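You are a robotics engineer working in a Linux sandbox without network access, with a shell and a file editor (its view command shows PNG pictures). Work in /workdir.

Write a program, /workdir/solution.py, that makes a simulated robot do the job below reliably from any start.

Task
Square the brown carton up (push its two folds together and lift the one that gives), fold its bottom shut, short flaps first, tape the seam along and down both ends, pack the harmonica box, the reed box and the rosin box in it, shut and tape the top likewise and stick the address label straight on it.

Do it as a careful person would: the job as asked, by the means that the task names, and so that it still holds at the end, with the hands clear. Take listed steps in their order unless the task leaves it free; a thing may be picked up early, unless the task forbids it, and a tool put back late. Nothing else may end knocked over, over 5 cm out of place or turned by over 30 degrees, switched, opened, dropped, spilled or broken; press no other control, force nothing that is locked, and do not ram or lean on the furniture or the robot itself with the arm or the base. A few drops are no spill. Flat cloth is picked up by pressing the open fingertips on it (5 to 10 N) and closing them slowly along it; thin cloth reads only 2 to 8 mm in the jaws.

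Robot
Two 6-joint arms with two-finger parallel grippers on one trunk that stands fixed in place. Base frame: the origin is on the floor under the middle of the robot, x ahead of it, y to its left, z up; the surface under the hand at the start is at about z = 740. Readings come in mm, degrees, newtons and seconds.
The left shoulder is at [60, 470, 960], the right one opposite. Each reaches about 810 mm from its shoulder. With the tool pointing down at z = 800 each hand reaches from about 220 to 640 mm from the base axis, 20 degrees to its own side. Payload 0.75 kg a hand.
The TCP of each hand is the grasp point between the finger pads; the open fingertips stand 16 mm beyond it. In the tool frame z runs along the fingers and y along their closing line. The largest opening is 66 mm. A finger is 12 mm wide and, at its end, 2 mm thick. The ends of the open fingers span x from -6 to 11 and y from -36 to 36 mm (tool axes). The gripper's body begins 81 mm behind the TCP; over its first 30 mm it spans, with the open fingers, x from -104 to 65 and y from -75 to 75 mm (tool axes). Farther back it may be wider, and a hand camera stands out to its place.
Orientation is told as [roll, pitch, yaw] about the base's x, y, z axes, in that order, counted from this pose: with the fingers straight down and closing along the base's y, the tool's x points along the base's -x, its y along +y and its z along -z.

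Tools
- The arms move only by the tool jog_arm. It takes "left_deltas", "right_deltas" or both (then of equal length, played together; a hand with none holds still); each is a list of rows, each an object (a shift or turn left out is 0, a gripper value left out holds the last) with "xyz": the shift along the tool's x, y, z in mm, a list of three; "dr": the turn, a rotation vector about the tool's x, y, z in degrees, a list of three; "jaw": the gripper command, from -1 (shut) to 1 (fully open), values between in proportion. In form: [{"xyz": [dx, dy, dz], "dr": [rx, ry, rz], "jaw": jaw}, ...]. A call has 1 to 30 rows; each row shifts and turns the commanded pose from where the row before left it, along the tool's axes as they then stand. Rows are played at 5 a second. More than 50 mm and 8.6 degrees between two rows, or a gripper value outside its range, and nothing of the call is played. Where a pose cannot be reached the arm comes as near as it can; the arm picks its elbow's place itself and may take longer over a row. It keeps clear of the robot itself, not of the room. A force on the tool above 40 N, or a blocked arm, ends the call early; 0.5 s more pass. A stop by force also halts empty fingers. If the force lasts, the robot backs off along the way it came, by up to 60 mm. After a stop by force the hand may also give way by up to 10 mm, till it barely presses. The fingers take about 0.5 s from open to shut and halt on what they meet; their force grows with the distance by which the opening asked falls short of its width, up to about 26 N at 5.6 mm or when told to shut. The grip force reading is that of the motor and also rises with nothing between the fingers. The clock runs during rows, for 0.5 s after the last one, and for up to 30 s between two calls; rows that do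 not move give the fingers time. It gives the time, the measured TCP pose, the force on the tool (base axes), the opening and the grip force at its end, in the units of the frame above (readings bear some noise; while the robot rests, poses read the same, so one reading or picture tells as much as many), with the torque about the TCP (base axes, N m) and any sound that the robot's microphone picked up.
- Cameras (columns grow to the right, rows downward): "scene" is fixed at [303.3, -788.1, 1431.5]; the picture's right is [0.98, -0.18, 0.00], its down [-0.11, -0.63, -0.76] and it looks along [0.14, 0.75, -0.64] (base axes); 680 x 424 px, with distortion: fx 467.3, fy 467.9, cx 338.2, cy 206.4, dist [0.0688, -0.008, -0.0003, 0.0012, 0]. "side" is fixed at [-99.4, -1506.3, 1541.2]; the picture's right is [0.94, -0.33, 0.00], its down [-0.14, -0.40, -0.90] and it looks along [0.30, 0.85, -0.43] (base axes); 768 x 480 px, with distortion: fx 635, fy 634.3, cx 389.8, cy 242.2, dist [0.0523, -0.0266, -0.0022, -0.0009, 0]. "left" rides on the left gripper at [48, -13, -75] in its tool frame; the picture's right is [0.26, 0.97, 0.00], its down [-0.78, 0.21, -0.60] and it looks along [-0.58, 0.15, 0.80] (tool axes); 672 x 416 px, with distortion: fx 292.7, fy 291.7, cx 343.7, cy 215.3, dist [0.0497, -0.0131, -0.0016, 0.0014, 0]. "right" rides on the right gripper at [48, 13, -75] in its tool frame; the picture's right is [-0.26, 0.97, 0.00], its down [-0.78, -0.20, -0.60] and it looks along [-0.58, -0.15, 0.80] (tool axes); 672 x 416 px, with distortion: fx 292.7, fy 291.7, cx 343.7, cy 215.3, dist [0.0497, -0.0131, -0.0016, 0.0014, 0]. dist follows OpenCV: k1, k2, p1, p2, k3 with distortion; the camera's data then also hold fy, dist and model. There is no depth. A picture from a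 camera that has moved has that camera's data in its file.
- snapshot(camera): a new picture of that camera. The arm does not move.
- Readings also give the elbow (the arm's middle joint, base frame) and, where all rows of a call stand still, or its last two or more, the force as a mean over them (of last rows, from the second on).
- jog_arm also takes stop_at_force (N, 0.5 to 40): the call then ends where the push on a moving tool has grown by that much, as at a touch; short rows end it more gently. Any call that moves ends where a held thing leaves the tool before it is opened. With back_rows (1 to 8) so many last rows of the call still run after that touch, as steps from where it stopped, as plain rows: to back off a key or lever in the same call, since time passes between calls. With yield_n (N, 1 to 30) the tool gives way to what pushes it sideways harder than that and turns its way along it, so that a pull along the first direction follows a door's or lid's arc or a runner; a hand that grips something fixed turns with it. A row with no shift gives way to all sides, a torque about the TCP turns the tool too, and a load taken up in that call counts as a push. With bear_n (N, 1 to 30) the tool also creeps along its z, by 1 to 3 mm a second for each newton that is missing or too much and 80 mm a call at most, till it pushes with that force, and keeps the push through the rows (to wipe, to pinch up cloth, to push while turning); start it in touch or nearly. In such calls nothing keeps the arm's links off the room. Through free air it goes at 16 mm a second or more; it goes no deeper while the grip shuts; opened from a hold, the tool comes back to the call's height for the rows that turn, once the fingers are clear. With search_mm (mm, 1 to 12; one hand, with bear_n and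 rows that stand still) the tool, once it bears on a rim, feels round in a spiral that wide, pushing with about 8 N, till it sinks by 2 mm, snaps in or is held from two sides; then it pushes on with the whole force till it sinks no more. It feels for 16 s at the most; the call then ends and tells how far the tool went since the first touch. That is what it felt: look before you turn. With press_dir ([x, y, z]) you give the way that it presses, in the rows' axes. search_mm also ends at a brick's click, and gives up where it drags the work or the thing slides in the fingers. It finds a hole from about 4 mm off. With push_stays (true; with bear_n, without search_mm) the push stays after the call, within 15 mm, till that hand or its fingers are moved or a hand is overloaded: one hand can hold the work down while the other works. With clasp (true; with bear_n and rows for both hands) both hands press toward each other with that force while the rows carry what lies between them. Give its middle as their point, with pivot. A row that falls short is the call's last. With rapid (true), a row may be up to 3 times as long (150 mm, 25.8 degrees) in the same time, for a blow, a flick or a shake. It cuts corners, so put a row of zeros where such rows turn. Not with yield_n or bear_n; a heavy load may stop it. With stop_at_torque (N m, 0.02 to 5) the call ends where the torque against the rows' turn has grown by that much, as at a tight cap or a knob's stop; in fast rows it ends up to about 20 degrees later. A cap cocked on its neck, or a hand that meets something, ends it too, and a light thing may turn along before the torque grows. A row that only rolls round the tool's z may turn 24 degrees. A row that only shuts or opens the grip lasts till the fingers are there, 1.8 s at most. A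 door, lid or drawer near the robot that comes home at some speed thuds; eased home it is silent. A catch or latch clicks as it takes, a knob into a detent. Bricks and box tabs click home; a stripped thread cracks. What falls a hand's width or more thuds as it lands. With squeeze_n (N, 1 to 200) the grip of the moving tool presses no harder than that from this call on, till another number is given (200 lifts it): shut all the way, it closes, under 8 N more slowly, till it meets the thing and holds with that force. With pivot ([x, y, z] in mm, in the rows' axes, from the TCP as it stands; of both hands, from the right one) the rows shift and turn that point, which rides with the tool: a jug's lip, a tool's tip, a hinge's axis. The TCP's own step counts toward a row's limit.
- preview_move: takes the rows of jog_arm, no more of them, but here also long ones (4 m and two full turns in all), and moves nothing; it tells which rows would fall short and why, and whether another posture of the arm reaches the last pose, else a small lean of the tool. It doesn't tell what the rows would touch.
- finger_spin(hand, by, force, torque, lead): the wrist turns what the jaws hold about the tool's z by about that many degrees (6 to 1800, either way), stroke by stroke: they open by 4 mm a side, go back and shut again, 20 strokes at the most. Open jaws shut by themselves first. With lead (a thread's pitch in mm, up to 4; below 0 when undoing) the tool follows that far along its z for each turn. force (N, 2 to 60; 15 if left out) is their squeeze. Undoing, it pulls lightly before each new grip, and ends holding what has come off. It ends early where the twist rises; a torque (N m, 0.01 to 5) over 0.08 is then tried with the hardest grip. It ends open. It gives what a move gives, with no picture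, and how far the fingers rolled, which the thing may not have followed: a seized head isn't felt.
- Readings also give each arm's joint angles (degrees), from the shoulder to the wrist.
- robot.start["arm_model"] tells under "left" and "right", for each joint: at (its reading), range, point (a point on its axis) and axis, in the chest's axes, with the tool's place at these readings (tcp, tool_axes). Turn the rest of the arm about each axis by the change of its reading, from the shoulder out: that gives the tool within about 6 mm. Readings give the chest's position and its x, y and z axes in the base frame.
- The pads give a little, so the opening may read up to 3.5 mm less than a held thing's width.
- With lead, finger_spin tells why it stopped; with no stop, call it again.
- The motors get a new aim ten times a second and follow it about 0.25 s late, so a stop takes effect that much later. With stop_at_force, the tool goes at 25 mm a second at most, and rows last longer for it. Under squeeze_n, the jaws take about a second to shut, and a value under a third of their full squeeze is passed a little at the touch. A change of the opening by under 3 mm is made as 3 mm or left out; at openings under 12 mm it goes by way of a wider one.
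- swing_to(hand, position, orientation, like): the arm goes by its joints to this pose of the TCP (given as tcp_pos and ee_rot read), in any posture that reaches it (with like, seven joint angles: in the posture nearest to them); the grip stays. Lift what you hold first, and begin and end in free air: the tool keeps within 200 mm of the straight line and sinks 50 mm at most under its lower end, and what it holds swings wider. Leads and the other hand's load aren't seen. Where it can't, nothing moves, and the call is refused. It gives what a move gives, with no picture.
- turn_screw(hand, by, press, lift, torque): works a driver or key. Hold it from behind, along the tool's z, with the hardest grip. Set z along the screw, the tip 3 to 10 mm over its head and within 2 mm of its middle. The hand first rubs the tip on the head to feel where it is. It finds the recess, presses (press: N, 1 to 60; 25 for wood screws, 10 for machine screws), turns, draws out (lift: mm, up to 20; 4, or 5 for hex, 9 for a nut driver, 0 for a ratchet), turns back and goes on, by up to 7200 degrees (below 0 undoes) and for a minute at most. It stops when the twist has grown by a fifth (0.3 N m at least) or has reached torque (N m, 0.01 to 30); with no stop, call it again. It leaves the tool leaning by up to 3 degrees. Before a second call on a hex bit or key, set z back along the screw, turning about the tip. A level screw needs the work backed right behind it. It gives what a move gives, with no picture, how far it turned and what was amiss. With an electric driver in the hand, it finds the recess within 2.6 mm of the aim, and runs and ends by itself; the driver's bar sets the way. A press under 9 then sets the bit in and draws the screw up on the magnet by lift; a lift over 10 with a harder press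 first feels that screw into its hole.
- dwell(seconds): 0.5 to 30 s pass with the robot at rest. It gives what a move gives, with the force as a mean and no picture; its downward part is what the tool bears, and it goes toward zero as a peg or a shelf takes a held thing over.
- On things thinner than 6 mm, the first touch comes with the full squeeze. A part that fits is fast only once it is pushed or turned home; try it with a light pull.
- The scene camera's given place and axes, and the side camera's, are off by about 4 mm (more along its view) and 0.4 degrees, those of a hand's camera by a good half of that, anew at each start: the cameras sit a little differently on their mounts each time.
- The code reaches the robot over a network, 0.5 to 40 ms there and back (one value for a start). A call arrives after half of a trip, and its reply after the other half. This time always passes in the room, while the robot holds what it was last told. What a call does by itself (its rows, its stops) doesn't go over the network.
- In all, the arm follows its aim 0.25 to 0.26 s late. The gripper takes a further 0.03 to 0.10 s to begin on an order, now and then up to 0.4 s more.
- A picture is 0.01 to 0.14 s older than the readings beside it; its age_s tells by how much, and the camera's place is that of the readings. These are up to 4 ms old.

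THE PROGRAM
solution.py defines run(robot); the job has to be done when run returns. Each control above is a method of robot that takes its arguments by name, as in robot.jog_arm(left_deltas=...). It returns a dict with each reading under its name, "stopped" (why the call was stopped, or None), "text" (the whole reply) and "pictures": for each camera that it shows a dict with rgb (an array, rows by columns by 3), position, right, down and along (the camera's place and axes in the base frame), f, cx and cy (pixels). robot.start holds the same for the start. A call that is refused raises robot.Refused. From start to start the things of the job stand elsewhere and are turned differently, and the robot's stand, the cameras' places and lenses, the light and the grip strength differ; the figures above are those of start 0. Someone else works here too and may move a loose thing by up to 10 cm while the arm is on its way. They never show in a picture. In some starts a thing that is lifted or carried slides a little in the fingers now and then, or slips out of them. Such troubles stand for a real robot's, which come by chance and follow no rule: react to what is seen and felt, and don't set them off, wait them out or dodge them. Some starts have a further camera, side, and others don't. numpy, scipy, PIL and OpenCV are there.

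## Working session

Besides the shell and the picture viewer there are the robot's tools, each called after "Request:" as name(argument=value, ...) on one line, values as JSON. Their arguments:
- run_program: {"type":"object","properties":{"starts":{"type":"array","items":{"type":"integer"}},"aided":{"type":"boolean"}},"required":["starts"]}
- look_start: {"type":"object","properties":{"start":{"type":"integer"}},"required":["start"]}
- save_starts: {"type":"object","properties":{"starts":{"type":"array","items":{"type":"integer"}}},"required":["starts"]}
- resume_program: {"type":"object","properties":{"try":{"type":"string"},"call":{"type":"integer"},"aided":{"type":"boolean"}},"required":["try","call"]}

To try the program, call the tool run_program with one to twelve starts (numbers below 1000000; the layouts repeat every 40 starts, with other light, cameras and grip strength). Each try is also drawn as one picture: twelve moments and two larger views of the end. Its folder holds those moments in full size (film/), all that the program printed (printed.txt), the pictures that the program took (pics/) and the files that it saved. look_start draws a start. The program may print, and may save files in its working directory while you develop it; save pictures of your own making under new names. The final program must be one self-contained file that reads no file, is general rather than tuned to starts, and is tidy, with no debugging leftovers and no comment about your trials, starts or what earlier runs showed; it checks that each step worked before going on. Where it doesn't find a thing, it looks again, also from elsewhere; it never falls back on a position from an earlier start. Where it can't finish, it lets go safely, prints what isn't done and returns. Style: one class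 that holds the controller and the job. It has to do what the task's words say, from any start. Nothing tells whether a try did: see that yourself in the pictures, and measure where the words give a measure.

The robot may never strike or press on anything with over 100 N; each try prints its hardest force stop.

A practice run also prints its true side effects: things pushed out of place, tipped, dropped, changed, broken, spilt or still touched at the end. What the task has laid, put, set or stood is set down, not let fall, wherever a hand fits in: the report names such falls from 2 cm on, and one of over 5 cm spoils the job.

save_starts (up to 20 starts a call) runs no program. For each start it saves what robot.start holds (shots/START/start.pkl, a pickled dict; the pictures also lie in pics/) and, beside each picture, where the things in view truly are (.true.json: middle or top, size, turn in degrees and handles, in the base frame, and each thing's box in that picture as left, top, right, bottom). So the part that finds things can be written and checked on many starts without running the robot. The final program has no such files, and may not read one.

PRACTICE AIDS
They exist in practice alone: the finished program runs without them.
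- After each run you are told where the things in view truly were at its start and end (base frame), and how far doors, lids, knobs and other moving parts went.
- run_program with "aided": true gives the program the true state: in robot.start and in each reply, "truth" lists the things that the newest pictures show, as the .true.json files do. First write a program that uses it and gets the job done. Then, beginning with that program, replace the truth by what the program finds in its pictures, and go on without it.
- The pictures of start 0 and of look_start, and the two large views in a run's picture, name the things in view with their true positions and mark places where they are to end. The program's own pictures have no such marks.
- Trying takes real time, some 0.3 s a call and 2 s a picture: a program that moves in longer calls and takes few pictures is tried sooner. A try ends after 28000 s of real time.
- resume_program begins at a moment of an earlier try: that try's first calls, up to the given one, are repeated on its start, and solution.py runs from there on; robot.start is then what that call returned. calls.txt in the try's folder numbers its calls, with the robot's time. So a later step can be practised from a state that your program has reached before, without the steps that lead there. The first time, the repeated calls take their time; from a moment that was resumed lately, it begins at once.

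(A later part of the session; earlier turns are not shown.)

```bash
cd /workdir/work/src; cat 12_shapes.py 20_ctl.py
```

```text
# ---- The shapes of things, as lists of convex solids in their own frames

def cuboid(xs, ys, zs):
    return np.array(list(itertools.product(xs, ys, zs)), float)


def drum(x, y, radius, zs):
    return np.array([(x + radius * cos(a), y + radius * sin(a), z) for a in range(0, 360, 15) for z in zs])


def panels(angle, upper, lower):
    """The walls and flaps of the standing carton about its middle, from its near wall round by the right one."""
    slant = 170 * vec(cos(angle), sin(angle), 0)
    corners = [vec(-120, -85, 0), vec(120, -85, 0), vec(120, -85, 0) + slant, vec(-120, -85, 0) + slant]
    solids = []
    for k, (length, half, direction) in enumerate(((240, WALL, 0), (170, 47, angle), (240, WALL, 180), (170, 47, angle + 180))):
        parts = [cuboid((0, length), (-3.5, 0), (-half, half))]
        for end, fold in ((1, upper[k]), (-1, lower[k])):
            flap = cuboid((3, length - 3), (-1.75, 1.75), (0, end * 86)) @ rx(-end * fold).T
            parts.append(flap + (0, -1.75, end * half))
        solids += [corners[k] + solid @ rz(direction).T for solid in parts]
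    return solids


def flat_shape():
    """What is seen of the flat carton from above, about the middle of its underside."""
    def plate(xs, ys):
        return np.array([(x, y, np.interp(x, (-205, -35), (7, 13))) for x in xs for y in ys])

    return ([plate((-205, -35), (-47, 47)), plate((-35, 205), (-WALL, WALL))]
            + [solid for s in (-1, 1) for solid in (plate((-202, -38), (47 * s, 133 * s)), plate((-32, 202), (WALL * s, 136.5 * s)),
                                                    cuboid((-202, -38), (125 * s, 136.5 * s), (3.5,)))])


def tube_shape(angle):
    return [solid @ rx(90).T + TUBE[0] for solid in panels(angle, (0,) * 4, (0,) * 4)]


def upturned_shape(*flaps):
    return [solid - WALL * UP for solid in panels(90, flaps, (0,) * 4)]


def upright_shape(*flaps):
    return [solid - WALL * UP for solid in panels(90, flaps, (90,) * 4)]


def box_shape(*size):
    return [cuboid(*[(0.4 - length / 2, length / 2 - 0.4) for length in size])]


def gun_shape():
    """The blue parts of the tape gun: its handle and the hub of its roll."""
    return [cuboid((-153, -24), (-26.5, -6.5), (-14, 14)), drum(38, 9.5, 37, (24,))]


def label_shape():
    return [cuboid((-57, 57), (-38, 38), (0,))]


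def thing(shape, colour, frame, extras=(), spread=(50, 50, 0, 0, 0, 30)):
    """Something to find. spread tells how far it may be shifted along and turned about its own axes from frame.
    Of its shape's extras, the angles of the carton's walls and of its open flaps are found as well."""
    loose = [shape is tube_shape or shape is not box_shape and angle < 75 for angle in extras]
    return SimpleNamespace(shape=shape, colour=colour, frame=frame, extras=vec(*extras), agreement=0,
                           spread=vec(*spread, *25 * vec(*loose)))


def moved(known, frame):
    return thing(known.shape, known.colour, frame, known.extras)


def small_box(name, frame, height):
    """One of the small boxes on the table under frame, lying so that it has this height."""
    size = [length for length in ITEMS[name] if length != height] + [height]
    return thing(box_shape, ITEM_COLOURS[name], level(*frame[0][:2], TABLE + height / 2, yaw_of(frame)), size)


def footprint(box, frame, margin=0):
    return carried(frame, rim_of(box.extras[0] / 2, box.extras[1] / 2 + margin, (0,)))


# ---- Pictures

def project(view, eye, points):
    """The pixels at which a camera sees points."""
    local = (points - eye[0]) @ eye[1]
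    x, y = (local[:, :2] / np.maximum(local[:, 2:], 1)).T
    k1, k2, p1, p2, k3 = view.distortion
    square = np.minimum(x * x + y * y, 3)
    gain = 1 + square * (k1 + square * (k2 + square * k3))
    return view.centre + view.focal * np.column_stack([x * gain + 2 * p1 * x * y + p2 * (square + 2 * x * x),
                                                      y * gain + 2 * p2 * x * y + p1 * (square + 2 * y * y)])


def sample(image, pixels, beyond=0):
    """An image's values at an array of rows of pixels."""
    return cv2.remap(image, np.clip(pixels, -99, 9999).astype(np.float32), None, cv2.INTER_LINEAR, borderValue=(beyond,) * 3)


def likeness(view, colour):
    """An image that is about 1 where a picture has a colour, and 0 or less where it is grey or has another hue."""
    if colour not in view.likeness:
        red, green, blue = cv2.split(view.balanced)
        if colour == "white":
            view.likeness[colour] = 2 * np.minimum(np.minimum(red, green), blue) - 2
        else:
            hue, strength = HUES[colour]
            along = (red - green) * cos(hue) + (green - blue) * sin(hue)
            across = cv2.blur((red - green) * sin(hue) - (green - blue) * cos(hue), (3, 3))
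            view.likeness[colour] = np.maximum(along - 3 * np.maximum(np.abs(across) - 0.04 - 0.2 * along, 0), -0.03) / strength
            if colour in ITEM_COLOURS.values():  # the print on the small boxes is filled in
                view.likeness[colour] = cv2.morphologyEx(view.likeness[colour], cv2.MORPH_CLOSE, np.ones((9, 9)))
    return view.likeness[colour]


def outline(solids, eye, spacing):
    """Points on the outline of solids as eye sees them: for each two corners, and how far it lies from one to the other."""
    local = (np.vstack(solids) - eye[0]) @ eye[1]
    flat = local[:, :2] / np.maximum(local[:, 2:], 1)
    firsts = np.cumsum([0] + [len(solid) for solid in solids])
    rings = [a + cv2.convexHull(flat[a:b].astype(np.float32), returnPoints=False)[:, 0]
             for a, b in zip(firsts, firsts[1:]) if local[a:b, 2].min() > 20]
    found = [(i, j, (k + 0.5) / count) for ring in rings for i, j in zip(ring, np.roll(ring, -1))
             for count in [min(round(np.linalg.norm(flat[j] - flat[i]) / spacing + 0.3), 20)] for k in range(count)]
    i, j, share = np.array(found).reshape(-1, 3).T
    i, j = i.astype(int), j.astype(int)
    seen = local[i] + share[:, None] * (local[j] - local[i])
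    outward = (flat[j] - flat[i])[:, ::-1] * (1, -1)
    beside = seen[:, :2] / seen[:, 2:] + 0.25 * spacing * outward / np.linalg.norm(outward, axis=1, keepdims=True)
    free = np.ones(len(i), bool)
    for ring in rings:
        sides = flat[np.roll(ring, -1)] - flat[ring]
        free &= (((beside[:, None] - flat[ring]) * sides[:, ::-1] * (1, -1)).sum(axis=2) > 0).any(axis=1)
    return i[free], j[free], share[free, None]


def edges(view, colour, pixels, outward, reach):
    """For each pixel how far outward the colour ends most sharply, whether it does end, and whether it is in sight."""
    steps = np.arange(-reach - 2, reach + 2.1, 0.5)
    lines = pixels[:, None] + outward[:, None] * steps[:, None]
    values, hidden = sample(likeness(view, colour), lines), sample(view.hidden, lines, 1) > 0
    barred = sample(0 * view.hidden, lines, 1) > 0 if colour == "white" or reach <= 3 else hidden
    values = np.minimum(values, 1.4)
    drop = (values[:, 1:-7] + values[:, 2:-6] + values[:, 3:-5] - values[:, 5:-3] - values[:, 6:-2] - values[:, 7:-1]) / 3
    clean = (values[:, 8:] < 0.55 * values[:, :-8]) & ~barred[:, 8:] & ~barred[:, :-8]
    best = np.clip(np.argmax(drop * clean * (1 - 0.4 * np.abs(steps[4:-4]) / reach), axis=1), 1, drop.shape[1] - 2)
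    rows = np.arange(len(best))
    before, at, after = (drop[rows, best + k] for k in (-1, 0, 1))
    fine = np.clip(0.5 * (before - after) / np.minimum(before - 2 * at + after, -1e-6), -1, 1)
    away, found, middle = steps[4 + best] + 0.5 * fine, clean[rows, best] & (at > 0.12), len(steps) // 2
    return away, found, ~hidden[:, middle - 4:middle + 5].any(axis=1) | found & (np.abs(away) < 1.5)


class Packer:
    """Drives the two arms, finds the things in the pictures and does the job."""

    def __init__(self, robot):
        self.robot = robot
        self.last = dict(robot.start)
        self.random = np.random.default_rng(0)
        self.offset = {h: np.zeros(6) for h in HANDS}  # true joint angles minus read ones
        self.shift = {h: np.zeros(3) for h in HANDS}  # the shoulder's true place minus its given one
        self.bias = {h: np.zeros(6) for h in HANDS}  # where the joints rest beyond what sag() tells
        self.play = {h: np.zeros(6) for h in HANDS}  # the way each joint last moved
        self.burden = {h: (0, np.zeros(3)) for h in HANDS}  # the weight that a hand carries, and its middle
        self.aimed = {h: self.joints(h) for h in HANDS}
        self.command = {h: forward(h, self.drive(h, self.aimed[h], 0)) for h in HANDS}
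        self.anchored = {h: False for h in HANDS}  # whether the robot is known to hold self.command
        self.load = {h: np.zeros((0, 4)) for h in HANDS}  # what a hand carries, as balls
        self.mount = {h: seen_from(self.pose(h), camera_pose(robot.start["pictures"][h])) for h in HANDS}
        self.skew = {camera: np.zeros(6) for camera in robot.start["pictures"]}  # how each camera is off its given pose
        self.grey = {}  # the table's colour in each camera
        self.things = {}
        self.hoped = []  # how the carton may be after the step in hand
        self.done = set()  # the steps that have been taken
        self.holds = {h: None for h in HANDS}  # the name of what a hand carries
        self.grasp = {}  # a hand's pose in the frame of what it carries
        self.handled = None  # the name of the loose thing that the step in hand is about
        self.heard = []  # the sounds so far
        self.home = None  # where the gun belongs
        self.edge, self.end = None, None  # the x of the table's near edge, and the y of its left end
        self.room = {"table": block((500, 0, TABLE - 200), (2000, 3000, 400)),
                     "shelf": block((-100, 0, 690), (566, 1300, 288)),
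                     "wall": block((500, 900, 1000), (3000, 500, 2000))}

    # ---- Moving the arms

    def call(self, name, **arguments):
        reply = getattr(self.robot, name)(**arguments)
        self.last.update(reply)
        self.heard += " ".join(re.findall("heard: (.*)", reply["text"])).replace(",", " ").split()
        return reply

    def joints(self, hand):
        return np.delete(vec(*self.last[hand + "_joint angles"]), 2) + self.offset[hand]

    def pose(self, hand):
        """Where the tool is: its reading, corrected by what the pictures have told of the arm."""
        q = self.joints(hand)
        (p0, axes0), (p1, axes1) = forward(hand, q - self.offset[hand]), shifted(forward(hand, q), self.shift[hand])
        roll, pitch, yaw = self.last[hand + "_ee_rot"]
        return self.last[hand + "_tcp_pos"] + p1 - p0, axes1 @ axes0.T @ rz(yaw) @ ry(pitch) @ rx(roll) @ DOWN

    def goal(self, hand):
        return shifted(forward(hand, self.aimed[hand]), self.shift[hand])

    def postures(self, hand, pose):
        return inverse(hand, shifted(pose, -self.shift[hand]))

    def miss(self, hand):
        """How far something keeps the tool from its goal."""
        return self.pose(hand)[0] - self.goal(hand)[0]

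    def gap(self, hand):
        return self.last[hand + "_finger_gap"]

    def drive(self, hand, q, play):
        """The joint command under which the arm comes to rest at q."""
        weight, middle = self.burden[hand]
        return (q - self.offset[hand] - self.bias[hand] - sag(hand, q) + FRICTION_LAG * play
                + give(hand, q, weight * UP, middle))

    def play_joints(self, paths, hold=0, **options):
        """Plays equally long lists of joint angles, one a hand."""
        paths = {h: list(qs) + [qs[-1]] * hold for h, qs in paths.items()}
        for first in range(0, len(next(iter(paths.values()))), 30):
            rows = {hand: [] for hand in paths}
            for hand, qs in paths.items():
                for q in qs[first:first + 30]:
                    self.play[hand] = np.clip(self.play[hand] + (q - self.aimed[hand]) * 4, -1, 1)
                    (p0, axes0), (p1, axes1) = self.command[hand], forward(hand, self.drive(hand, q, self.play[hand]))
                    rows[hand].append({"xyz": (axes0.T @ (p1 - p0)).tolist(), "dr": turn_between(axes0, axes1).tolist()})
                    self.command[hand], self.aimed[hand] = (p1, axes1), q
            self.jog(rows, **options)

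    def jog(self, rows, **options):
        """Plays rows, a list a hand. Raises if the robot stops them."""
        try:
            stopped = self.call("jog_arm", **{hand + "_deltas": rows[hand] for hand in rows}, **options)["stopped"]
        except self.robot.Refused as refusal:
            stopped = str(refusal)
        if stopped:
            for hand in rows:
                self.aimed[hand], self.play[hand], self.anchored[hand] = self.joints(hand), np.zeros(6), False
                self.command[hand] = forward(hand, self.drive(hand, self.aimed[hand], 0))
            raise RuntimeError("a move was stopped: " + stopped)

    def chain(self, ways, begin, step, angle):
        """Joint angles, a list a hand, from begin along lists of poses in straight lines and small steps. Also gives
        the places of the poses in these lists. None where a pose can't be reached without a jump."""
        paths, marks = {h: [begin[h]] for h in ways}, [0]
        for k in range(len(next(iter(ways.values())))):
            starts = {h: forward(h, paths[h][-1]) for h in ways}
            moves = {h: (ways[h][k][0] - self.shift[h] - p, turn_between(axes, ways[h][k][1])) for h, (p, axes) in starts.items()}
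            full = 1 / math.ceil(max(max(np.linalg.norm(d) / step, np.linalg.norm(w) / angle, 1) - 1e-6
                                     for d, w in moves.values()))
            done, stride = 0, full
            while done < 1 - 1e-6:
                share, found = min(done + stride, 1), {}
                for h, (p, axes) in starts.items():
                    pose = p + share * moves[h][0], axes @ turn(share * moves[h][1])
                    found[h] = next((q for q in inverse(h, pose) if np.abs(q - paths[h][-1]).max() < 2 * angle + 4), None)
                if any(q is None for q in found.values()):
                    stride /= 2
                    if stride < full / 10:
                        return None
                    continue
                done, stride = share, min(2 * stride, full)
                for h in ways:
                    paths[h].append(found[h])
            marks.append(len(paths[h]) - 1)
        return paths, marks

    def follow(self, ways, step=20, angle=5, **options):
        """Takes one hand or both along lists of poses in straight lines."""
        found = self.chain(ways, self.aimed, step, angle)
        if not found:
            raise RuntimeError("a pose is out of reach")
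        if len(found[1]) > 1:
            self.play_joints({h: path[1:] for h, path in found[0].items()}, **options)

    def go(self, hand, *poses, **options):
        self.follow({hand: poses}, **options)

    def nudge(self, hand, by, **options):
        self.go(hand, shifted(self.goal(hand), by), **options)

    def settle(self, poses, rounds=2, axes=(1, 1, 1)):
        """Brings the tools' points to those of these poses, along the base's axes named, by aiming beyond them."""
        for _ in range(rounds):
            lacks = {h: (pose[0] - self.pose(h)[0]) * axes for h, pose in poses.items()}
            if max(np.linalg.norm(lack) for lack in lacks.values()) < 1:
                break
            aims = {h: np.clip(self.goal(h)[0] + lacks[h], pose[0] - 20, pose[0] + 20) for h, pose in poses.items()}
            self.follow({h: [shifted(self.goal(h), (aims[h] - self.goal(h)[0]) * axes)] for h in poses}, step=6, hold=1)

    def grip(self, gaps, **options):
        """Sets the opening of one hand or both."""
        self.jog({hand: [{"jaw": 2 * gap / OPENING - 1}] * 3 for hand, gap in gaps.items()}, **options)

    def learn(self, hand):
        """In free air: takes what the arm is off its goal into the next commands."""
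        self.bias[hand] += 0.6 * np.clip(self.joints(hand) - self.aimed[hand], -3, 3)

    def swing(self, hand, target):
        """In free air: moves the arm by its joints, and so sets its command outright, which rows only add to."""
        q = self.drive(hand, target, self.play[hand])
        position, axes = forward(hand, q)
        angles = Rotation.from_matrix(axes @ DOWN.T).as_euler("xyz", degrees=True)
        try:
            reply = self.call("swing_to", hand=hand, position=position.tolist(), orientation=angles.tolist(),
                              like=np.insert(q, 2, 0).tolist())
        except self.robot.Refused as refusal:
            self.note("swing refused", refusal)
            return False
        self.aimed[hand], self.command[hand], self.anchored[hand] = target, (position, axes), not reply["stopped"]
        return True

    def adopt(self, hand):
        """Goes on from where the arm is, after it has failed to follow."""
        self.aimed[hand], self.play[hand], self.anchored[hand] = self.joints(hand), np.zeros(6), False
        if not self.swing(hand, self.aimed[hand]):
            raise RuntimeError(f"the {hand} arm doesn't follow")

    # ---- Keeping clear of things

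    def balls(self, hand, q, gap=None):
        """The arm and what it carries as balls (x, y, z, radius) in the base frame."""
        (tcp, axes), elbow, wrist, _ = linkage(hand, q)
        finger = FINGER + (0, (self.gap(hand) if gap is None else gap) / 2, 0, 0)
        tool = carried((tcp, axes), np.vstack([finger, finger * (1, -1, 1, 1), GRIPPER, self.load[hand]]))
        links = np.vstack([np.linspace(wrist, elbow, 7), np.linspace(elbow, SHOULDER[hand], 6)[1:]])
        return np.vstack([tool, np.column_stack([links, np.full(len(links), 45)])]) + (*self.shift[hand], 0)

    def clearance(self, hand, q, ignore=(), other=None, fingers=True, gap=None):
        """The least distance from the arm to the room, to its own upper part and to the other arm's balls."""
        balls = self.balls(hand, q, gap)[0 if fingers else 2 * len(FINGER):]
        column = [(*SHOULDER[h][:2], z, 85) for h in HANDS for z in (860, 930)]
        return min(room_between(balls, self.obstacles(*ignore)), distance(balls[:-12], np.vstack([balls[-5:], column])) - 10,
                   math.inf if other is None else distance(balls, other) - 10)

    def obstacles(self, *ignore):
        return [box for name, boxes in self.room.items() if name not in ignore for box in boxes]

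    def other_arm(self, hand):
        other = LEFT if hand == RIGHT else RIGHT
        return self.balls(other, self.aimed[other])

    def route(self, hand, target):
        """The legs, as pairs of joint angles, of a way through free air to target."""
        start, other = self.aimed[hand], self.other_arm(hand)
        ends = [(forward(hand, q)[0], self.clearance(hand, q, other=other) - 3) for q in (start, target)]

        def clear(q):
            tcp = forward(hand, q)[0]
            need = min([30] + [room + 0.15 * np.linalg.norm(tcp - place) for place, room in ends])
            return self.clearance(hand, q, other=other) >= need

        def free(a, b):
            path = [q for leg in legs(a, b) for q in strides(hand, *leg)]
            return all(clear(q) for q in path[3::4]) and all(clear(q) for q in path)

        def exits(q):
            poses = [shifted(backed(forward(hand, q), back), rise * UP) for back, rise in ((0, 60), (50, 30), (0, 150), (80, 100))]
            return ([c for pose in poses for c in inverse(hand, pose) if np.abs(c - q).max() < 60]
                    + [vec(q[0], -15, 110, *q[3:]), vec(15, -25, 115, *q[3:])])

        nodes, fresh, known = [start, target], exits(start) + exits(target), {}
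        for spread in np.linspace(1, 3, 6):
            nodes += [q for q in fresh if slack(q) > 5 and abs(q[4]) > 14 and clear(q)]
            costs = np.array([[20 + np.abs((b - a) * (2, 2, 1.5, 1, 1, 0.7)).max() + 60 * (a[4] * b[4] < 0) for b in nodes]
                              for a in nodes])
            while True:
                for edge, fine in known.items():
                    costs[edge] *= fine
                before = dijkstra(costs, indices=0, return_predecessors=True)[1]
                if before[1] < 0:
                    break
                edges = [(before[1], 1)]
                while edges[0][0]:
                    edges.insert(0, (before[edges[0][0]], edges[0][0]))
                for i, j in edges:
                    if (i, j) not in known:
                        known[i, j] = known[j, i] = free(nodes[i], nodes[j])
                    if not known[i, j]:
                        break
                else:
                    return [leg for i, j in edges for leg in legs(nodes[i], nodes[j])]
            fresh = [start + self.random.random() * (target - start) + vec(0, -12, -8, 0, 0, 0)
                     + spread * self.random.normal(0, (12, 12, 12, 25, 25, 25)) for _ in range(25)]
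        raise RuntimeError(f"the {hand} arm finds no free way")

    def travel(self, hand, target):
        """Takes the arm through free air to these joint angles."""
        for _ in range(3):
            for straightens, group in itertools.groupby(self.route(hand, target), lambda leg: leg[0][4] * leg[1][4] < 0):
                path = [q for leg in group for q in strides(hand, *leg)]
                if not (straightens and self.swing(hand, path[-1])):
                    self.play_joints({hand: path})
                if np.abs(self.joints(hand) - path[-1]).max() > 12:
                    self.note("astray", self.joints(hand), path[-1])
                    self.adopt(hand)
                    break
            else:
                if not self.anchored[hand]:
                    self.swing(hand, target)
                self.learn(hand)
                return
        raise RuntimeError(f"the {hand} arm doesn't get where it is sent")

    def rate(self, hand, poses, ignore=(), gap=None, other=None, absent=()):
        """The best way to hold the arm along poses, as a score and the joint angles at each; under 0 it won't do."""
        best = (-1000, None)
        if not all(self.postures(hand, pose) for pose in poses):
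            return best
        for first in self.postures(hand, poses[0]):
            found = self.chain({hand: poses[1:]}, {hand: first}, 60, 15)
            if not found:
                continue
            path = found[0][hand]
            ease = min(min(slack(q) - 4, abs(q[4]) - 10, (q[2] - 26) * 0.7) for q in path)
            if ease > 0:
                room = min(self.clearance(hand, q, ignore, other, False, gap) for q in path)
                ease = min(ease, room - 3, self.clearance(hand, first, absent, other, True, gap) - 5)
            score = ease if ease < 0 else min(ease, 25) + 10 / (1 + np.abs(first - self.aimed[hand]).max() / 100)
            best = max(best, (score, [path[k] for k in found[1]]), key=lambda entry: entry[0])
        return best

    def best_score(self, hand, way, options=((),), **checks):
        return max(self.rate(hand, way(*option), **checks)[0] for option in options)

    def ready(self, way, options, common=((),), **checks):
        """Takes one arm or both to the beginning of those poses way(hand, *common option, *own option) that suit them
        best and keep them apart. Gives these poses and their options, by hands."""
        def rated(hand, shared):
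            other = self.other_arm(hand) if len(options) == 1 else None
            entries = [(*self.rate(hand, way(hand, *shared, *own), other=other, **checks), (*shared, *own)) for own in options[hand]]
            return [SimpleNamespace(hand=hand, score=score, first=path[0], option=option, balls=[self.balls(hand, q) for q in path])
                    for score, path, option in sorted(entries, key=lambda entry: -entry[0])[:8] if score >= 0]

        def merit(plans):
            rooms = [distance(a, b) - 5 for a, b in zip(plans[0].balls, plans[1].balls)] if plans[1:] else []
            return min([plan.score for plan in plans] + rooms) + 0.01 * sum(plan.score for plan in plans)

        choices = [plans for shared in common for plans in itertools.product(*[rated(hand, shared) for hand in options])]
        plans = max(choices, key=merit, default=None)
        if plans is None or merit(plans) < 0:
            raise RuntimeError("there is no room or reach for the next move")
        self.note("chosen", *[(plan.hand, plan.option) for plan in plans], "score %.0f" % merit(plans))
        if plans[1:] and self.clearance(plans[0].hand, plans[0].first, tuple(self.room), self.other_arm(plans[0].hand)) < 40:
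            self.clear_for(plans[0].hand)
        for plan in plans:
            self.travel(plan.hand, plan.first)
        return {plan.hand: way(plan.hand, *plan.option) for plan in plans}, {plan.hand: plan.option for plan in plans}

    def ready_one(self, hand, way, options=((),), **checks):
        ways, chosen = self.ready(lambda _, *option: way(*option), {hand: list(options)}, **checks)
        return ways[hand], chosen[hand]

    def clear_for(self, hand):
        """Takes the other arm out of the way."""
        self.travel(LEFT if hand == RIGHT else RIGHT, REST)
```

```bash
cd /workdir/work/src; cat 30_see.py 35_survey.py 40_plan.py
```

```text
    # ---- Finding things

    def snap(self, camera):
        """Takes a picture. Its colours are divided by the table's, and what the dark arms hide is marked."""
        picture = self.call("snapshot", camera=camera)["pictures"][camera]
        view = SimpleNamespace(camera=camera, told=camera_pose(picture), distortion=picture.get("dist", [0] * 5),
                               focal=vec(picture["f"], picture.get("fy", picture["f"])), centre=vec(picture["cx"], picture["cy"]),
                               read=self.joints(camera) - self.offset[camera] if camera in HANDS else None,
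                               rgb=picture["rgb"])
        if camera in self.grey:
            self.balance(view)
        return view

    def balance(self, view):
        view.balanced, view.likeness = cv2.GaussianBlur(view.rgb / self.grey[view.camera], (0, 0), 0.6), {}
        dark = (view.balanced.max(axis=2) < 0.5) & (np.ptp(view.balanced, axis=2) < 0.1)
        thick = cv2.morphologyEx(dark.astype(np.uint8), cv2.MORPH_OPEN, np.ones((7, 7)))
        view.hidden = cv2.dilate(thick, np.ones((5, 5))).astype(np.float32)

    def learn_grey(self, views):
        """Takes the colour of the table as each camera sees it."""
        for camera in {view.camera for view in views}:
            colours = np.vstack([self.from_above(view, view.rgb, TABLE)[20:70].reshape(-1, 3) for view in views if view.camera == camera])
            colours = colours[colours.min(axis=1) > 60].astype(np.float32)
            least_brown = colours[np.argsort(colours[:, 0] / colours[:, 2])]
            self.grey[camera] = np.median(least_brown[len(colours) // 10:len(colours) // 2], axis=0)
        for view in views:
            self.balance(view)

    def eye(self, view, arm=None, skew=None):
        """Where the camera truly was."""
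        camera = view.camera
        skew = self.skew[camera] if skew is None else skew
        pose = placed(view.told, (skew[:3], turn(skew[3:])))
        if camera not in HANDS:
            return pose
        offset, shift = (self.offset[camera], self.shift[camera]) if arm is None else (arm[:6], arm[6:])
        return placed(shifted(forward(camera, view.read + offset), shift), seen_from(forward(camera, view.read), pose))

    def from_above(self, view, image, height, beyond=0):
        """An image of a view, laid out on the level GRID at a height."""
        points = np.column_stack([GRID.reshape(-1, 2), np.full(GRID.size // 2, height)])
        return sample(image, project(view, self.eye(view), points).reshape(GRID.shape), beyond)

    def search(self, sought, views, within=2000, turns=range(0, 360, 6)):
        """Sets a thing that stands level to the place and turn at which it best shows its colour, and its surroundings don't."""
        solids = sought.shape(*sought.extras)
        lines = np.array([pair for solid in solids for pair in itertools.combinations(0.9 * solid + 0.1 * solid.mean(axis=0), 2)])
        lengths = np.linalg.norm(lines[:, 1] - lines[:, 0], axis=1)
        lines = lines[self.random.choice(len(lines), 100, p=lengths / lengths.sum())]
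        corners = np.vstack(solids)
        ring = np.array([corners[np.argmax(corners @ (way + UP / 100))] + 20 * way for way in (rz(a)[0] for a in range(5, 366, 15))])
        along = np.cumsum([0, *np.linalg.norm(np.diff(ring, axis=0), axis=1)])
        around = np.column_stack([np.interp(np.linspace(0, along[-1], 40), along, values) for values in ring.T])
        points = np.vstack([lines[:, 0] + self.random.random((100, 1)) * (lines[:, 1] - lines[:, 0]), around])
        weights = [1 / len(lines)] * len(lines) + [-0.5 / len(around)] * len(around)
        heights = np.round(points[:, 2] / 15) * 15 + sought.frame[0][2]
        maps = {}
        for height in set(heights):
            sight = [1 - self.from_above(view, view.hidden, height, 1) for view in views]
            shown = [np.clip(1.6 * self.from_above(view, likeness(view, sought.colour), height) - 0.3, 0, 1) for view in views]
            maps[height] = np.sum(np.multiply(sight, shown), axis=0) / (np.sum(sight, axis=0) + 0.3)
        allowed = np.linalg.norm(GRID - sought.frame[0][:2], axis=2) < within
        best = 0, sought.frame
        for axes in (rz(angle) @ sought.frame[1] for angle in turns):
            score = allowed * sum(weight * cv2.warpAffine(maps[height], vec((1, 0, -y), (0, 1, -x)), GRID.shape[1::-1])
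                                  for weight, height, (x, y, _) in zip(weights, heights, points @ axes.T / CELL))
            if score.max() > best[0]:
                best = score.max(), (vec(*GRID.reshape(-1, 2)[score.argmax()], sought.frame[0][2]), axes)
        sought.frame = best[1]
        return best[0]

    def fit(self, things, views, reaches=(14, 10, 7, 4, 3, 3), calibrate=False):
        """Moves things, and if asked the cameras and arms, till the things' outlines lie on the pictures' edges."""
        hands, cameras = (HANDS, sorted(self.grey)) if calibrate else ((), ())
        spreads = [each.spread for each in things] + [ARM_SPREAD for _ in hands] + [SKEW_SPREAD[int(c in HANDS)] for c in cameras]
        splits = np.cumsum([len(s) for s in spreads])[:-1]
        spread = np.concatenate(spreads)
        values = np.concatenate([0 * each.spread for each in things] + [np.append(self.offset[h], self.shift[h]) for h in hands]
                                + [self.skew[c] for c in cameras])
        changes = np.diag(spread)[spread > 0]

        def state(values):
            parts = iter(np.split(values, splits))
            poses = [(placed(each.frame, (v[:3], turn(v[3:6]))), each.extras + v[6:]) for each, v in zip(things, parts)]
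            return poses, dict(zip(hands, parts)), dict(zip(cameras, parts))

        def scene(values):
            poses, arms, skews = state(values)
            return ([[frame[0] + solid @ frame[1].T for solid in each.shape(*extras)] for each, (frame, extras) in zip(things, poses)],
                    [self.eye(view, arms.get(view.camera), skews.get(view.camera)) for view in views])

        def misses(values):
            solids, eyes = scene(values)
            corners = [np.vstack(shape) for shape in solids]
            return np.concatenate([[]] + [((project(views[v], eyes[v], corners[t][i] + share * (corners[t][j] - corners[t][i]))
                                            - pixels) * outward).sum(axis=1) for t, v, i, j, share, pixels, outward in matches])

        for reach in reaches:
            solids, eyes = scene(values)
            matches, counts = [], np.zeros((len(things), 2))
            for (t, each), (v, view) in itertools.product(enumerate(things), enumerate(views)):
                i, j, share = outline(solids[t], eyes[v], 8 / view.focal[0])
                if not len(i):
                    continue
                corners = np.vstack(solids[t])
                pixels, ahead = (project(view, eyes[v], corners[i] + s * (corners[j] - corners[i])) for s in (share, share + 0.01))
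                outward = (ahead - pixels)[:, ::-1] * (1, -1) / (np.linalg.norm(ahead - pixels, axis=1, keepdims=True) + 1e-9)
                away, found, in_sight = edges(view, each.colour, pixels, outward, reach)
                counts[t] += np.sum(found & in_sight & (np.abs(away) < 1.5)), np.sum(in_sight)
                matches.append((t, v, *[a[found] for a in (i, j, share, pixels + away[:, None] * outward, outward)]))
            errors = misses(values)
            slopes = np.column_stack([(misses(values + 1e-3 * change) - errors) * 1e3 for change in changes])
            step = np.zeros(len(changes))
            for soft in (0.3 + reach / 8) * vec(4, 2, 1, 1, 1, 1):
                weighted = slopes.T / (1 + ((errors + slopes @ step) / soft) ** 2)
                step = -np.linalg.solve(weighted @ slopes + np.eye(len(step)), weighted @ errors + values[spread > 0] / spread[spread > 0])
            values = values + step @ changes
        poses, arms, skews = state(values)
        self.debug = matches, misses(values), scene(values)
        for each, pose, (agreeing, in_sight) in zip(things, poses, counts):
            (each.frame, each.extras), each.agreement = pose, agreeing / (in_sight + 5)
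        for hand, arm in arms.items():
            self.aimed[hand] = self.aimed[hand] + arm[:6] - self.offset[hand]
            self.offset[hand], self.shift[hand] = arm[:6], arm[6:]
        self.skew.update(skews)

    def register(self, name, found):
        """Keeps a thing that was found, and takes it as an obstacle."""
        self.things[name] = found
        if name in ("gun", "label"):
            self.room[name] = blocks(found.frame, *(GUN_BOXES if name == "gun" else FEEDER_BOXES))
        else:
            corners = np.vstack(found.shape(*found.extras))
            self.room[name] = blocks(found.frame, ((corners.max(axis=0) + corners.min(axis=0)) / 2, np.ptp(corners, axis=0)))

    def find(self, sought, views, within=2000, twins=(0,)):
        """Searches and fits a thing. Of its turns by twins, which look much alike, it keeps the one that fits best."""
        self.search(sought, views, within)
        tries = [moved(sought, (sought.frame[0], sought.frame[1] @ rz(twin))) for twin in twins]
        for each in tries:
            self.fit([each], views)
        return max(tries, key=lambda each: each.agreement)

    def fixed_views(self):
        return [self.snap(camera) for camera in self.skew if camera not in HANDS]

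    def look(self, hand, target, sights):
        """Takes a picture of target with a hand's camera, from the best of sights: azimuth, tilt and distance."""
        place, axes = self.mount[hand]

        def way(azimuth, tilt, reach, roll):
            sight = lean(azimuth, tilt, roll)
            tool = sight @ rz(90) @ rx(-10) @ axes.T
            return [(target - reach * sight[:, 2] - tool @ place, tool)]

        options = [(*sight, roll) for sight in sights for roll in (0, 45, -45, 90, -90)]
        self.ready_one(hand, way, options)
        return self.snap(hand)

    def looks(self, target, hands, aside=0):
        """Pictures of target from the hands, with open fingers, and from the fixed cameras."""
        if any(self.gap(hand) < 60 for hand in hands):
            self.grip({hand: OPENING for hand in hands})
        views = []
        for hand in hands:
            azimuth = heading(target - SHOULDER[hand]) + aside
            views.append(self.look(hand, target, [(azimuth + by, tilt, 470) for by in (0, -15, 15) for tilt in (35, 48)]))
        return views + self.fixed_views()

    def identify(self, guesses, views):
        """The guess that fits the pictures best, once it is fitted; None if none fits, even after a search."""
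        def best_of(tries):
            for each in tries:
                self.fit([each], views)
            return max(tries, key=lambda each: each.agreement)

        for within in (0, 150, 2000):
            tries = [moved(each, each.frame) for each in guesses]
            for each in tries if within else ():
                self.search(each, views, within, sorted(range(-88, 90, 4), key=abs))
            best = best_of(tries)
            rivals = [moved(each, best.frame) for each in guesses if each.shape is best.shape is not box_shape]
            if rivals[1:]:
                best = max(best, best_of(rivals), key=lambda each: each.agreement)
            if best.agreement > 0.5:
                return best
        return None

    def locate(self, name, *guesses, hands=HANDS):
        """Looks at a thing, if need be from several sides. It is expected as one of guesses, or else as it last was."""
        guesses = guesses or [self.things[name]]
        self.register(name, guesses[0])
        frame, views = guesses[0].frame, []
        for aside in (0, 35, -35):
            views += self.looks(frame[0] + frame[1] @ np.vstack(guesses[0].shape(*guesses[0].extras)).mean(axis=0), hands, aside)
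            found = self.identify(guesses, views)
            if found:
                self.register(name, found)
                return found
        raise RuntimeError(f"the {name} isn't found")

    def glance(self, name, *hands):
        """Looks at a thing from where the hands are, and gives its place."""
        found = self.identify([self.things[name]], [self.snap(hand) for hand in hands] + self.fixed_views())
        if found:
            self.register(name, found)
        return self.things[name].frame

    def confirm(self, name, *hands):
        """Checks that a thing has stayed in its place, and gives this. Raises if it hasn't."""
        before = self.things[name].frame
        if any(apart(self.glance(name, *hands), before) > (12, 8)):
            raise RuntimeError(f"the {name} has moved")
        return self.things[name].frame

    def in_hand(self, hand, spread):
        """Looks how what a hand holds lies in it, and gives the hand's pose in its frame."""
        known = self.things[self.holds[hand]]
        held = thing(known.shape, known.colour, placed(self.pose(hand), seen_from(self.grasp[hand], ORIGIN)), (), spread)
        self.fit([held], [self.snap(camera) for camera in self.skew])
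        if held.agreement < 0.3:
            raise RuntimeError(f"the {self.holds[hand]} isn't seen in the {hand} hand")
        return seen_from(held.frame, self.pose(hand))

    def hope_for(self, shape=None, frame=None, extras=None):
        """Notes a way in which the step in hand may leave the carton."""
        now = self.things["carton"]
        self.hoped.append(thing(shape or now.shape, "brown", frame or now.frame, now.extras if extras is None else extras))

    def review(self):
        """Looks at what has become of the carton."""
        hoped, self.hoped = self.hoped, []
        self.locate("carton", *hoped, self.things["carton"])

    def survey(self):
        """Looks the table over, finds the things, and learns from their outlines how the arms and cameras are off."""
        self.room["unseen"] = block((500, 0, 780), (900, 1500, 80)) + block((820, -250, 880), (400, 700, 300))
        self.travel(RIGHT, REST)
        views = []
        for jitter in (0, 5):
            for hand in HANDS:
                for q in SURVEY[hand]:
                    self.travel(hand, q + jitter * vec(1, -1, -1, 1, 1, 1))
                    views.append(self.snap(hand))
                self.travel(hand, REST)
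            views += self.fixed_views()
            if self.find_all(views):
                break
        else:
            raise RuntimeError("not all things were found")
        del self.room["unseen"]
        self.home = self.things["gun"].frame
        self.map_table(views)

    def find_all(self, views):
        self.learn_grey(views)
        flat = thing(flat_shape, "brown", level(0, 0, TABLE, 0))
        self.search(flat, views, turns=range(0, 180, 4))
        flats = [thing(flat_shape, "brown", (flat.frame[0], flat.frame[1] @ rz(about))) for about in (0, 180)]
        for each in flats:
            self.fit([each], views, (25, 18, 12, 8, 5, 4), calibrate=True)
        found = {"carton": max(flats, key=lambda each: each.agreement)}
        self.fit([found["carton"]], views, (12, 8, 5), calibrate=True)
        for name, size in ITEMS.items():
            found[name] = self.find(small_box(name, ORIGIN, size[2]), views, twins=(0, 90))
        found["gun"] = self.find(thing(gun_shape, "blue", level(0, 0, TABLE + 29, 0)), views)
        found["label"] = label = self.find(thing(label_shape, "white", level(0, 0, TABLE + 75, 0)), views)
        label.frame = level(*label.frame[0], wrap(yaw_of(label.frame), 180))
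        self.fit(list(found.values()), views, (5, 4, 3), calibrate=True)
        for name, each in found.items():
            self.register(name, each)
        return min(each.agreement for each in found.values()) > 0.45

    def map_table(self, views):
        """Finds the bare table and its near edge, and takes whatever else stands at its far side as an obstacle."""
        colours = np.array([self.from_above(view, view.balanced, TABLE) for view in views])
        sight = np.array([self.from_above(view, view.hidden, TABLE, 1) == 0 for view in views])
        shade = colours.mean(axis=3)
        grey = sight & (np.ptp(colours, axis=3) < 0.07 * shade) & (np.abs(shade - 1) < 0.35)
        bare = cv2.medianBlur((grey.sum(axis=0) > 0.3 * sight.sum(axis=0)).astype(np.uint8), 5)
        first = np.argmax(bare[:, 25:-25].mean(axis=1) > 0.3)
        self.edge = GRID[first, 0, 0] - CELL / 2
        self.end = GRID[0, bare[first + 3:first + 50].mean(axis=0) > 0.4, 1].max(initial=385)
        known = [box for name in self.things for box in self.room[name]]
        other = [(x, y) for x, y in GRID[1::3, 1::3][cv2.dilate(bare, np.ones((5, 5)))[1::3, 1::3] == 0]
                 if x > self.edge + 400 and room_between(vec((x, y, TABLE, 0)), known) > 45]
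        self.room["clutter"] = [box for middle in range(-700, 461, 60)
                                for box in block((190 + min([x for x, y in other if abs(y - middle) <= 30] + [900]), middle, 880), (400, 60, 280))]

    # ---- Making room

    def spot(self, wish, reaches, overhang):
        """The carton's place near wish that is on the table, clear of the feeder and within reaches of the two shoulders."""
        rim = rim_of(LENGTH, BREADTH, (20, 75))

        def merit(by):
            balls = carried(shifted(wish, by), rim)
            rooms = (balls[:, 0].min() - max(self.edge - overhang, 205),
                     room_between(balls, self.room["label"] + self.room["clutter"]) - 20,
                     *[reach - np.linalg.norm((wish[0] + by - SHOULDER[hand])[:2]) for hand, reach in zip(HANDS, reaches)])
            return -np.sum(np.minimum(rooms, 0) ** 2) - 0.5 * np.linalg.norm(by)

        return shifted(wish, max((vec(x, y, 0) for x in range(-48, 90, 4) for y in range(-40, 72, 4)), key=merit))

    def taping_place(self):
        return self.spot(level(378, -135, TABLE, -50), (684, 500), 35)

    def packing_place(self):
        return self.spot(level(335, -35, TABLE, -85), (568, 580), 15)

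    def squaring_room(self, flat):
        """How well the flat carton can be squared where flat puts it, with the small boxes out of the way; under 0 it can't."""
        checks = {"ignore": ("carton", "table", *ITEMS), "absent": ITEMS}
        fold = placed(flat, LEFT_FOLD)
        sweep = np.vstack([carried(fold, lattice(np.linspace(-137, 137, 7), np.linspace(-330, 20, 9), (75,), 0)),
                           carried(flat, rim_of(205, 137, (8,)))])
        room = min(room_between(sweep, self.obstacles(*checks["ignore"])), 28 - abs(wrap(yaw_of(flat) + 90)),
                   carried(flat, lattice((-215, 215), (-30,), (0,)))[:, 0].min() - self.edge)
        tube = placed(level(0, -235, BREADTH, -90), (ORIGIN[0], rx(90)))
        for hand, way, options in ((RIGHT, poking, [()]), (LEFT, stopping, [(90,), (-90,)]), (RIGHT, forking, [(90,), (-90,)]),
                                   (LEFT, lambda *hold: [on_tube(tube, *hold)], TUBE_HOLDS)):
            if room >= 0:
                room = min(room, self.best_score(hand, lambda *option: [placed(fold, pose) for pose in way(*option)], options,
                                                 gap=OPENING * (way is forking), **checks))
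        return room

    def squaring_place(self):
        """The flat carton's place if it can be squared there, else a near one at which it can, or None."""
        flat = self.things["carton"].frame
        if self.squaring_room(flat) > 1:
            return flat
        places = sorted(itertools.product(range(345, 461, 12), range(-310, -110, 12), (yaw_of(flat), *range(-106, -73, 8))),
                        key=lambda p: math.hypot(p[0] - 390, p[1] + 250, 2 * (p[2] + 90)) + 90 * (p[2] != yaw_of(flat)))
        frames = (level(x, y, TABLE, yaw) for x, y, yaw in places)
        return next((flat for flat in frames if self.squaring_room(flat) > 7), None)

    def lies_flat(self):
        carton = self.things["carton"]
        return carton.shape is flat_shape or carton.shape is tube_shape and carton.extras[0] < 20

    def gun_room(self, grasp, frame=None):
        tool = placed(frame or self.things["gun"].frame, grasp)
        return self.best_score(RIGHT, lambda: [shifted(tool, 80 * UP), tool], ignore=("gun",), gap=50)

    def moving_grasp(self, *frames):
        """A grasp with which the gun can be taken or laid at all of frames, or None."""
        return next((grasp for least in (6, 0) for grasp in MOVING_GRASPS
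                     if all(self.gun_room(grasp, frame) > least for frame in frames)), None)

    def move_gun_aside(self):
        """Lays the gun where it can be taken for taping and leaves room to square the carton."""
        gun = self.things["gun"]
        for x, y in sorted(itertools.product(range(-30, 121, 30), range(0, -181, -30)), key=lambda by: math.hypot(*by)):
            aside = level(*gun.frame[0] + (x, y, 0), min(yaw_of(gun.frame), 15))
            self.register("gun", moved(gun, aside))
            fits = (room_between(carried(aside, GUN), self.room["clutter"]) > 10 and self.gun_room(TAPING_GRASP) > 9
                    and self.moving_grasp(gun.frame, aside) and (not self.lies_flat() or self.squaring_place()))
            self.register("gun", gun)
            if fits:
                return self.move_gun(aside)
        raise RuntimeError("there is no other place for the gun")

    def zones(self, flat):
        """The parts of the table that the work needs, if the carton is squared where flat puts it."""
        return (blocks(flat, ((-80, 0, 0), (590, 300, 100))) + blocks(self.things["carton"].frame, ((0, 0, 0), (440, 300, 100)))
                + blocks(self.taping_place(), ((0, 0, 0), (340, 260, 100))) + blocks(self.packing_place(), ((-60, 0, 0), (470, 260, 100))))

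    def park(self, name, zones):
        """Sets a small box down on the table at the left, outside zones."""
        known = self.things[name]

        def free(frame):
            box, with_fingers = footprint(known, frame), footprint(known, frame, 22)
            return (box[:, 0].min() > self.edge + 5 and box[:, 1].max() < self.end - 5 and room_between(box, zones) > 10
                    and room_between(with_fingers, self.obstacles("table", name)) > 16)

        spots = sorted(itertools.product(range(290, 580, 10), range(160, 440, 10)), key=lambda p: math.hypot(p[0] - 330, 3 * (p[1] - 280)))
        frames = (level(x, y, known.frame[0][2], 0) for x, y in spots)
        spot = next(filter(free, frames), None)
        if spot is None:
            raise RuntimeError(f"there is no room for the {name}")
        self.carry(name, [[placed(spot, level(0, 0, up, about)) for up in (60, 0)] for about in (0, 180)])

    def slide_flat(self, goal):
        """Slides the flat carton to goal. If it has to be turned, this is done on the way where there is most room."""
        start = self.things["carton"].frame
        rim, obstacles = rim_of(205, 137, (8,)), self.obstacles("carton", "table", "shelf")
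        spots = rim_of(180, 112, (10,))[:, :3]

        def merit(via):
            turning = between((via, start[1]), (via, goal[1]), 7)
            frames = between(start, turning[0], 4)[1:] + turning + between(turning[-1], goal, 4)
            balls = np.vstack([carried(frame, rim) for frame in frames])
            reach = max(np.linalg.norm((frame[0] + spots @ frame[1].T - SHOULDER[LEFT])[:, :2], axis=1).min() for frame in turning)
            room = min(room_between(balls, obstacles), balls[:, 0].min() - 170, 2 * (615 - reach), 12)
            return room - 0.03 * (2 * np.linalg.norm(via - start[0]) + np.linalg.norm(via - goal[0]))

        if apart(start, goal)[1] > 1:
            via = max((start[0] + (x, y, 0) for x in range(-120, 121, 15) for y in range(-90, 151, 15)), key=merit)
            if np.linalg.norm(via - start[0]) > 10:
                self.drag("carton", (via, start[1]), [10 * UP])
            for turned in between((via, start[1]), (via, goal[1]), math.ceil(apart(start, goal)[1] / 32) + 1)[1:]:
                self.drag("carton", turned, spots[::2], HANDS)
        flat = self.things["carton"].frame
        if self.squaring_room(flat) < 5:
            self.drag("carton", (goal[0], flat[1]), [10 * UP])

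    def dragging(self, hand, start, goal, spot, tilt, roll):
        """A hand's poses for dragging a thing from start to goal by a spot on it. Two hands take opposite spots."""
        tool = lean(heading(start[0] - SHOULDER[hand]), tilt, roll)
        poses = [tip_at(frame[0] + frame[1] @ (spot * (SIDE[hand], SIDE[hand], 1)), tool) for frame in between(start, goal, 4)]
        return [shifted(poses[0], 60 * UP), *poses, shifted(poses[-1], 60 * UP)]

    def drag(self, name, goal, spots, hands=(RIGHT,)):
        """Slides a thing to goal with the shut fingertips of one hand or both pressed on it, and looks where it has got to."""
        known = self.things[name]
        self.grip({hand: 0 for hand in hands})
        ways, _ = self.ready(lambda hand, *option: self.dragging(hand, known.frame, goal, *option), {hand: DRAG_HOLDS for hand in hands},
                             [(spot,) for spot in spots], ignore=(name,))
        self.confirm(name)
        self.follow(part(ways, 1, 2), step=8)
        pressed = {hand: [pressing(hand, pose, -5 * UP) for pose in ways[hand][1:-1]] for hand in hands}
        self.follow(pressed, step=7, hold=1)
        self.settle({hand: (vec(*ways[hand][-2][0][:2], self.goal(hand)[0][2]), None) for hand in hands}, 3, (1, 1, 0))
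        self.show("dragged")
        self.follow(part(ways, -2), step=10)
        self.locate(name, moved(known, goal), known, hands=HANDS if name == "carton" else hands)
```

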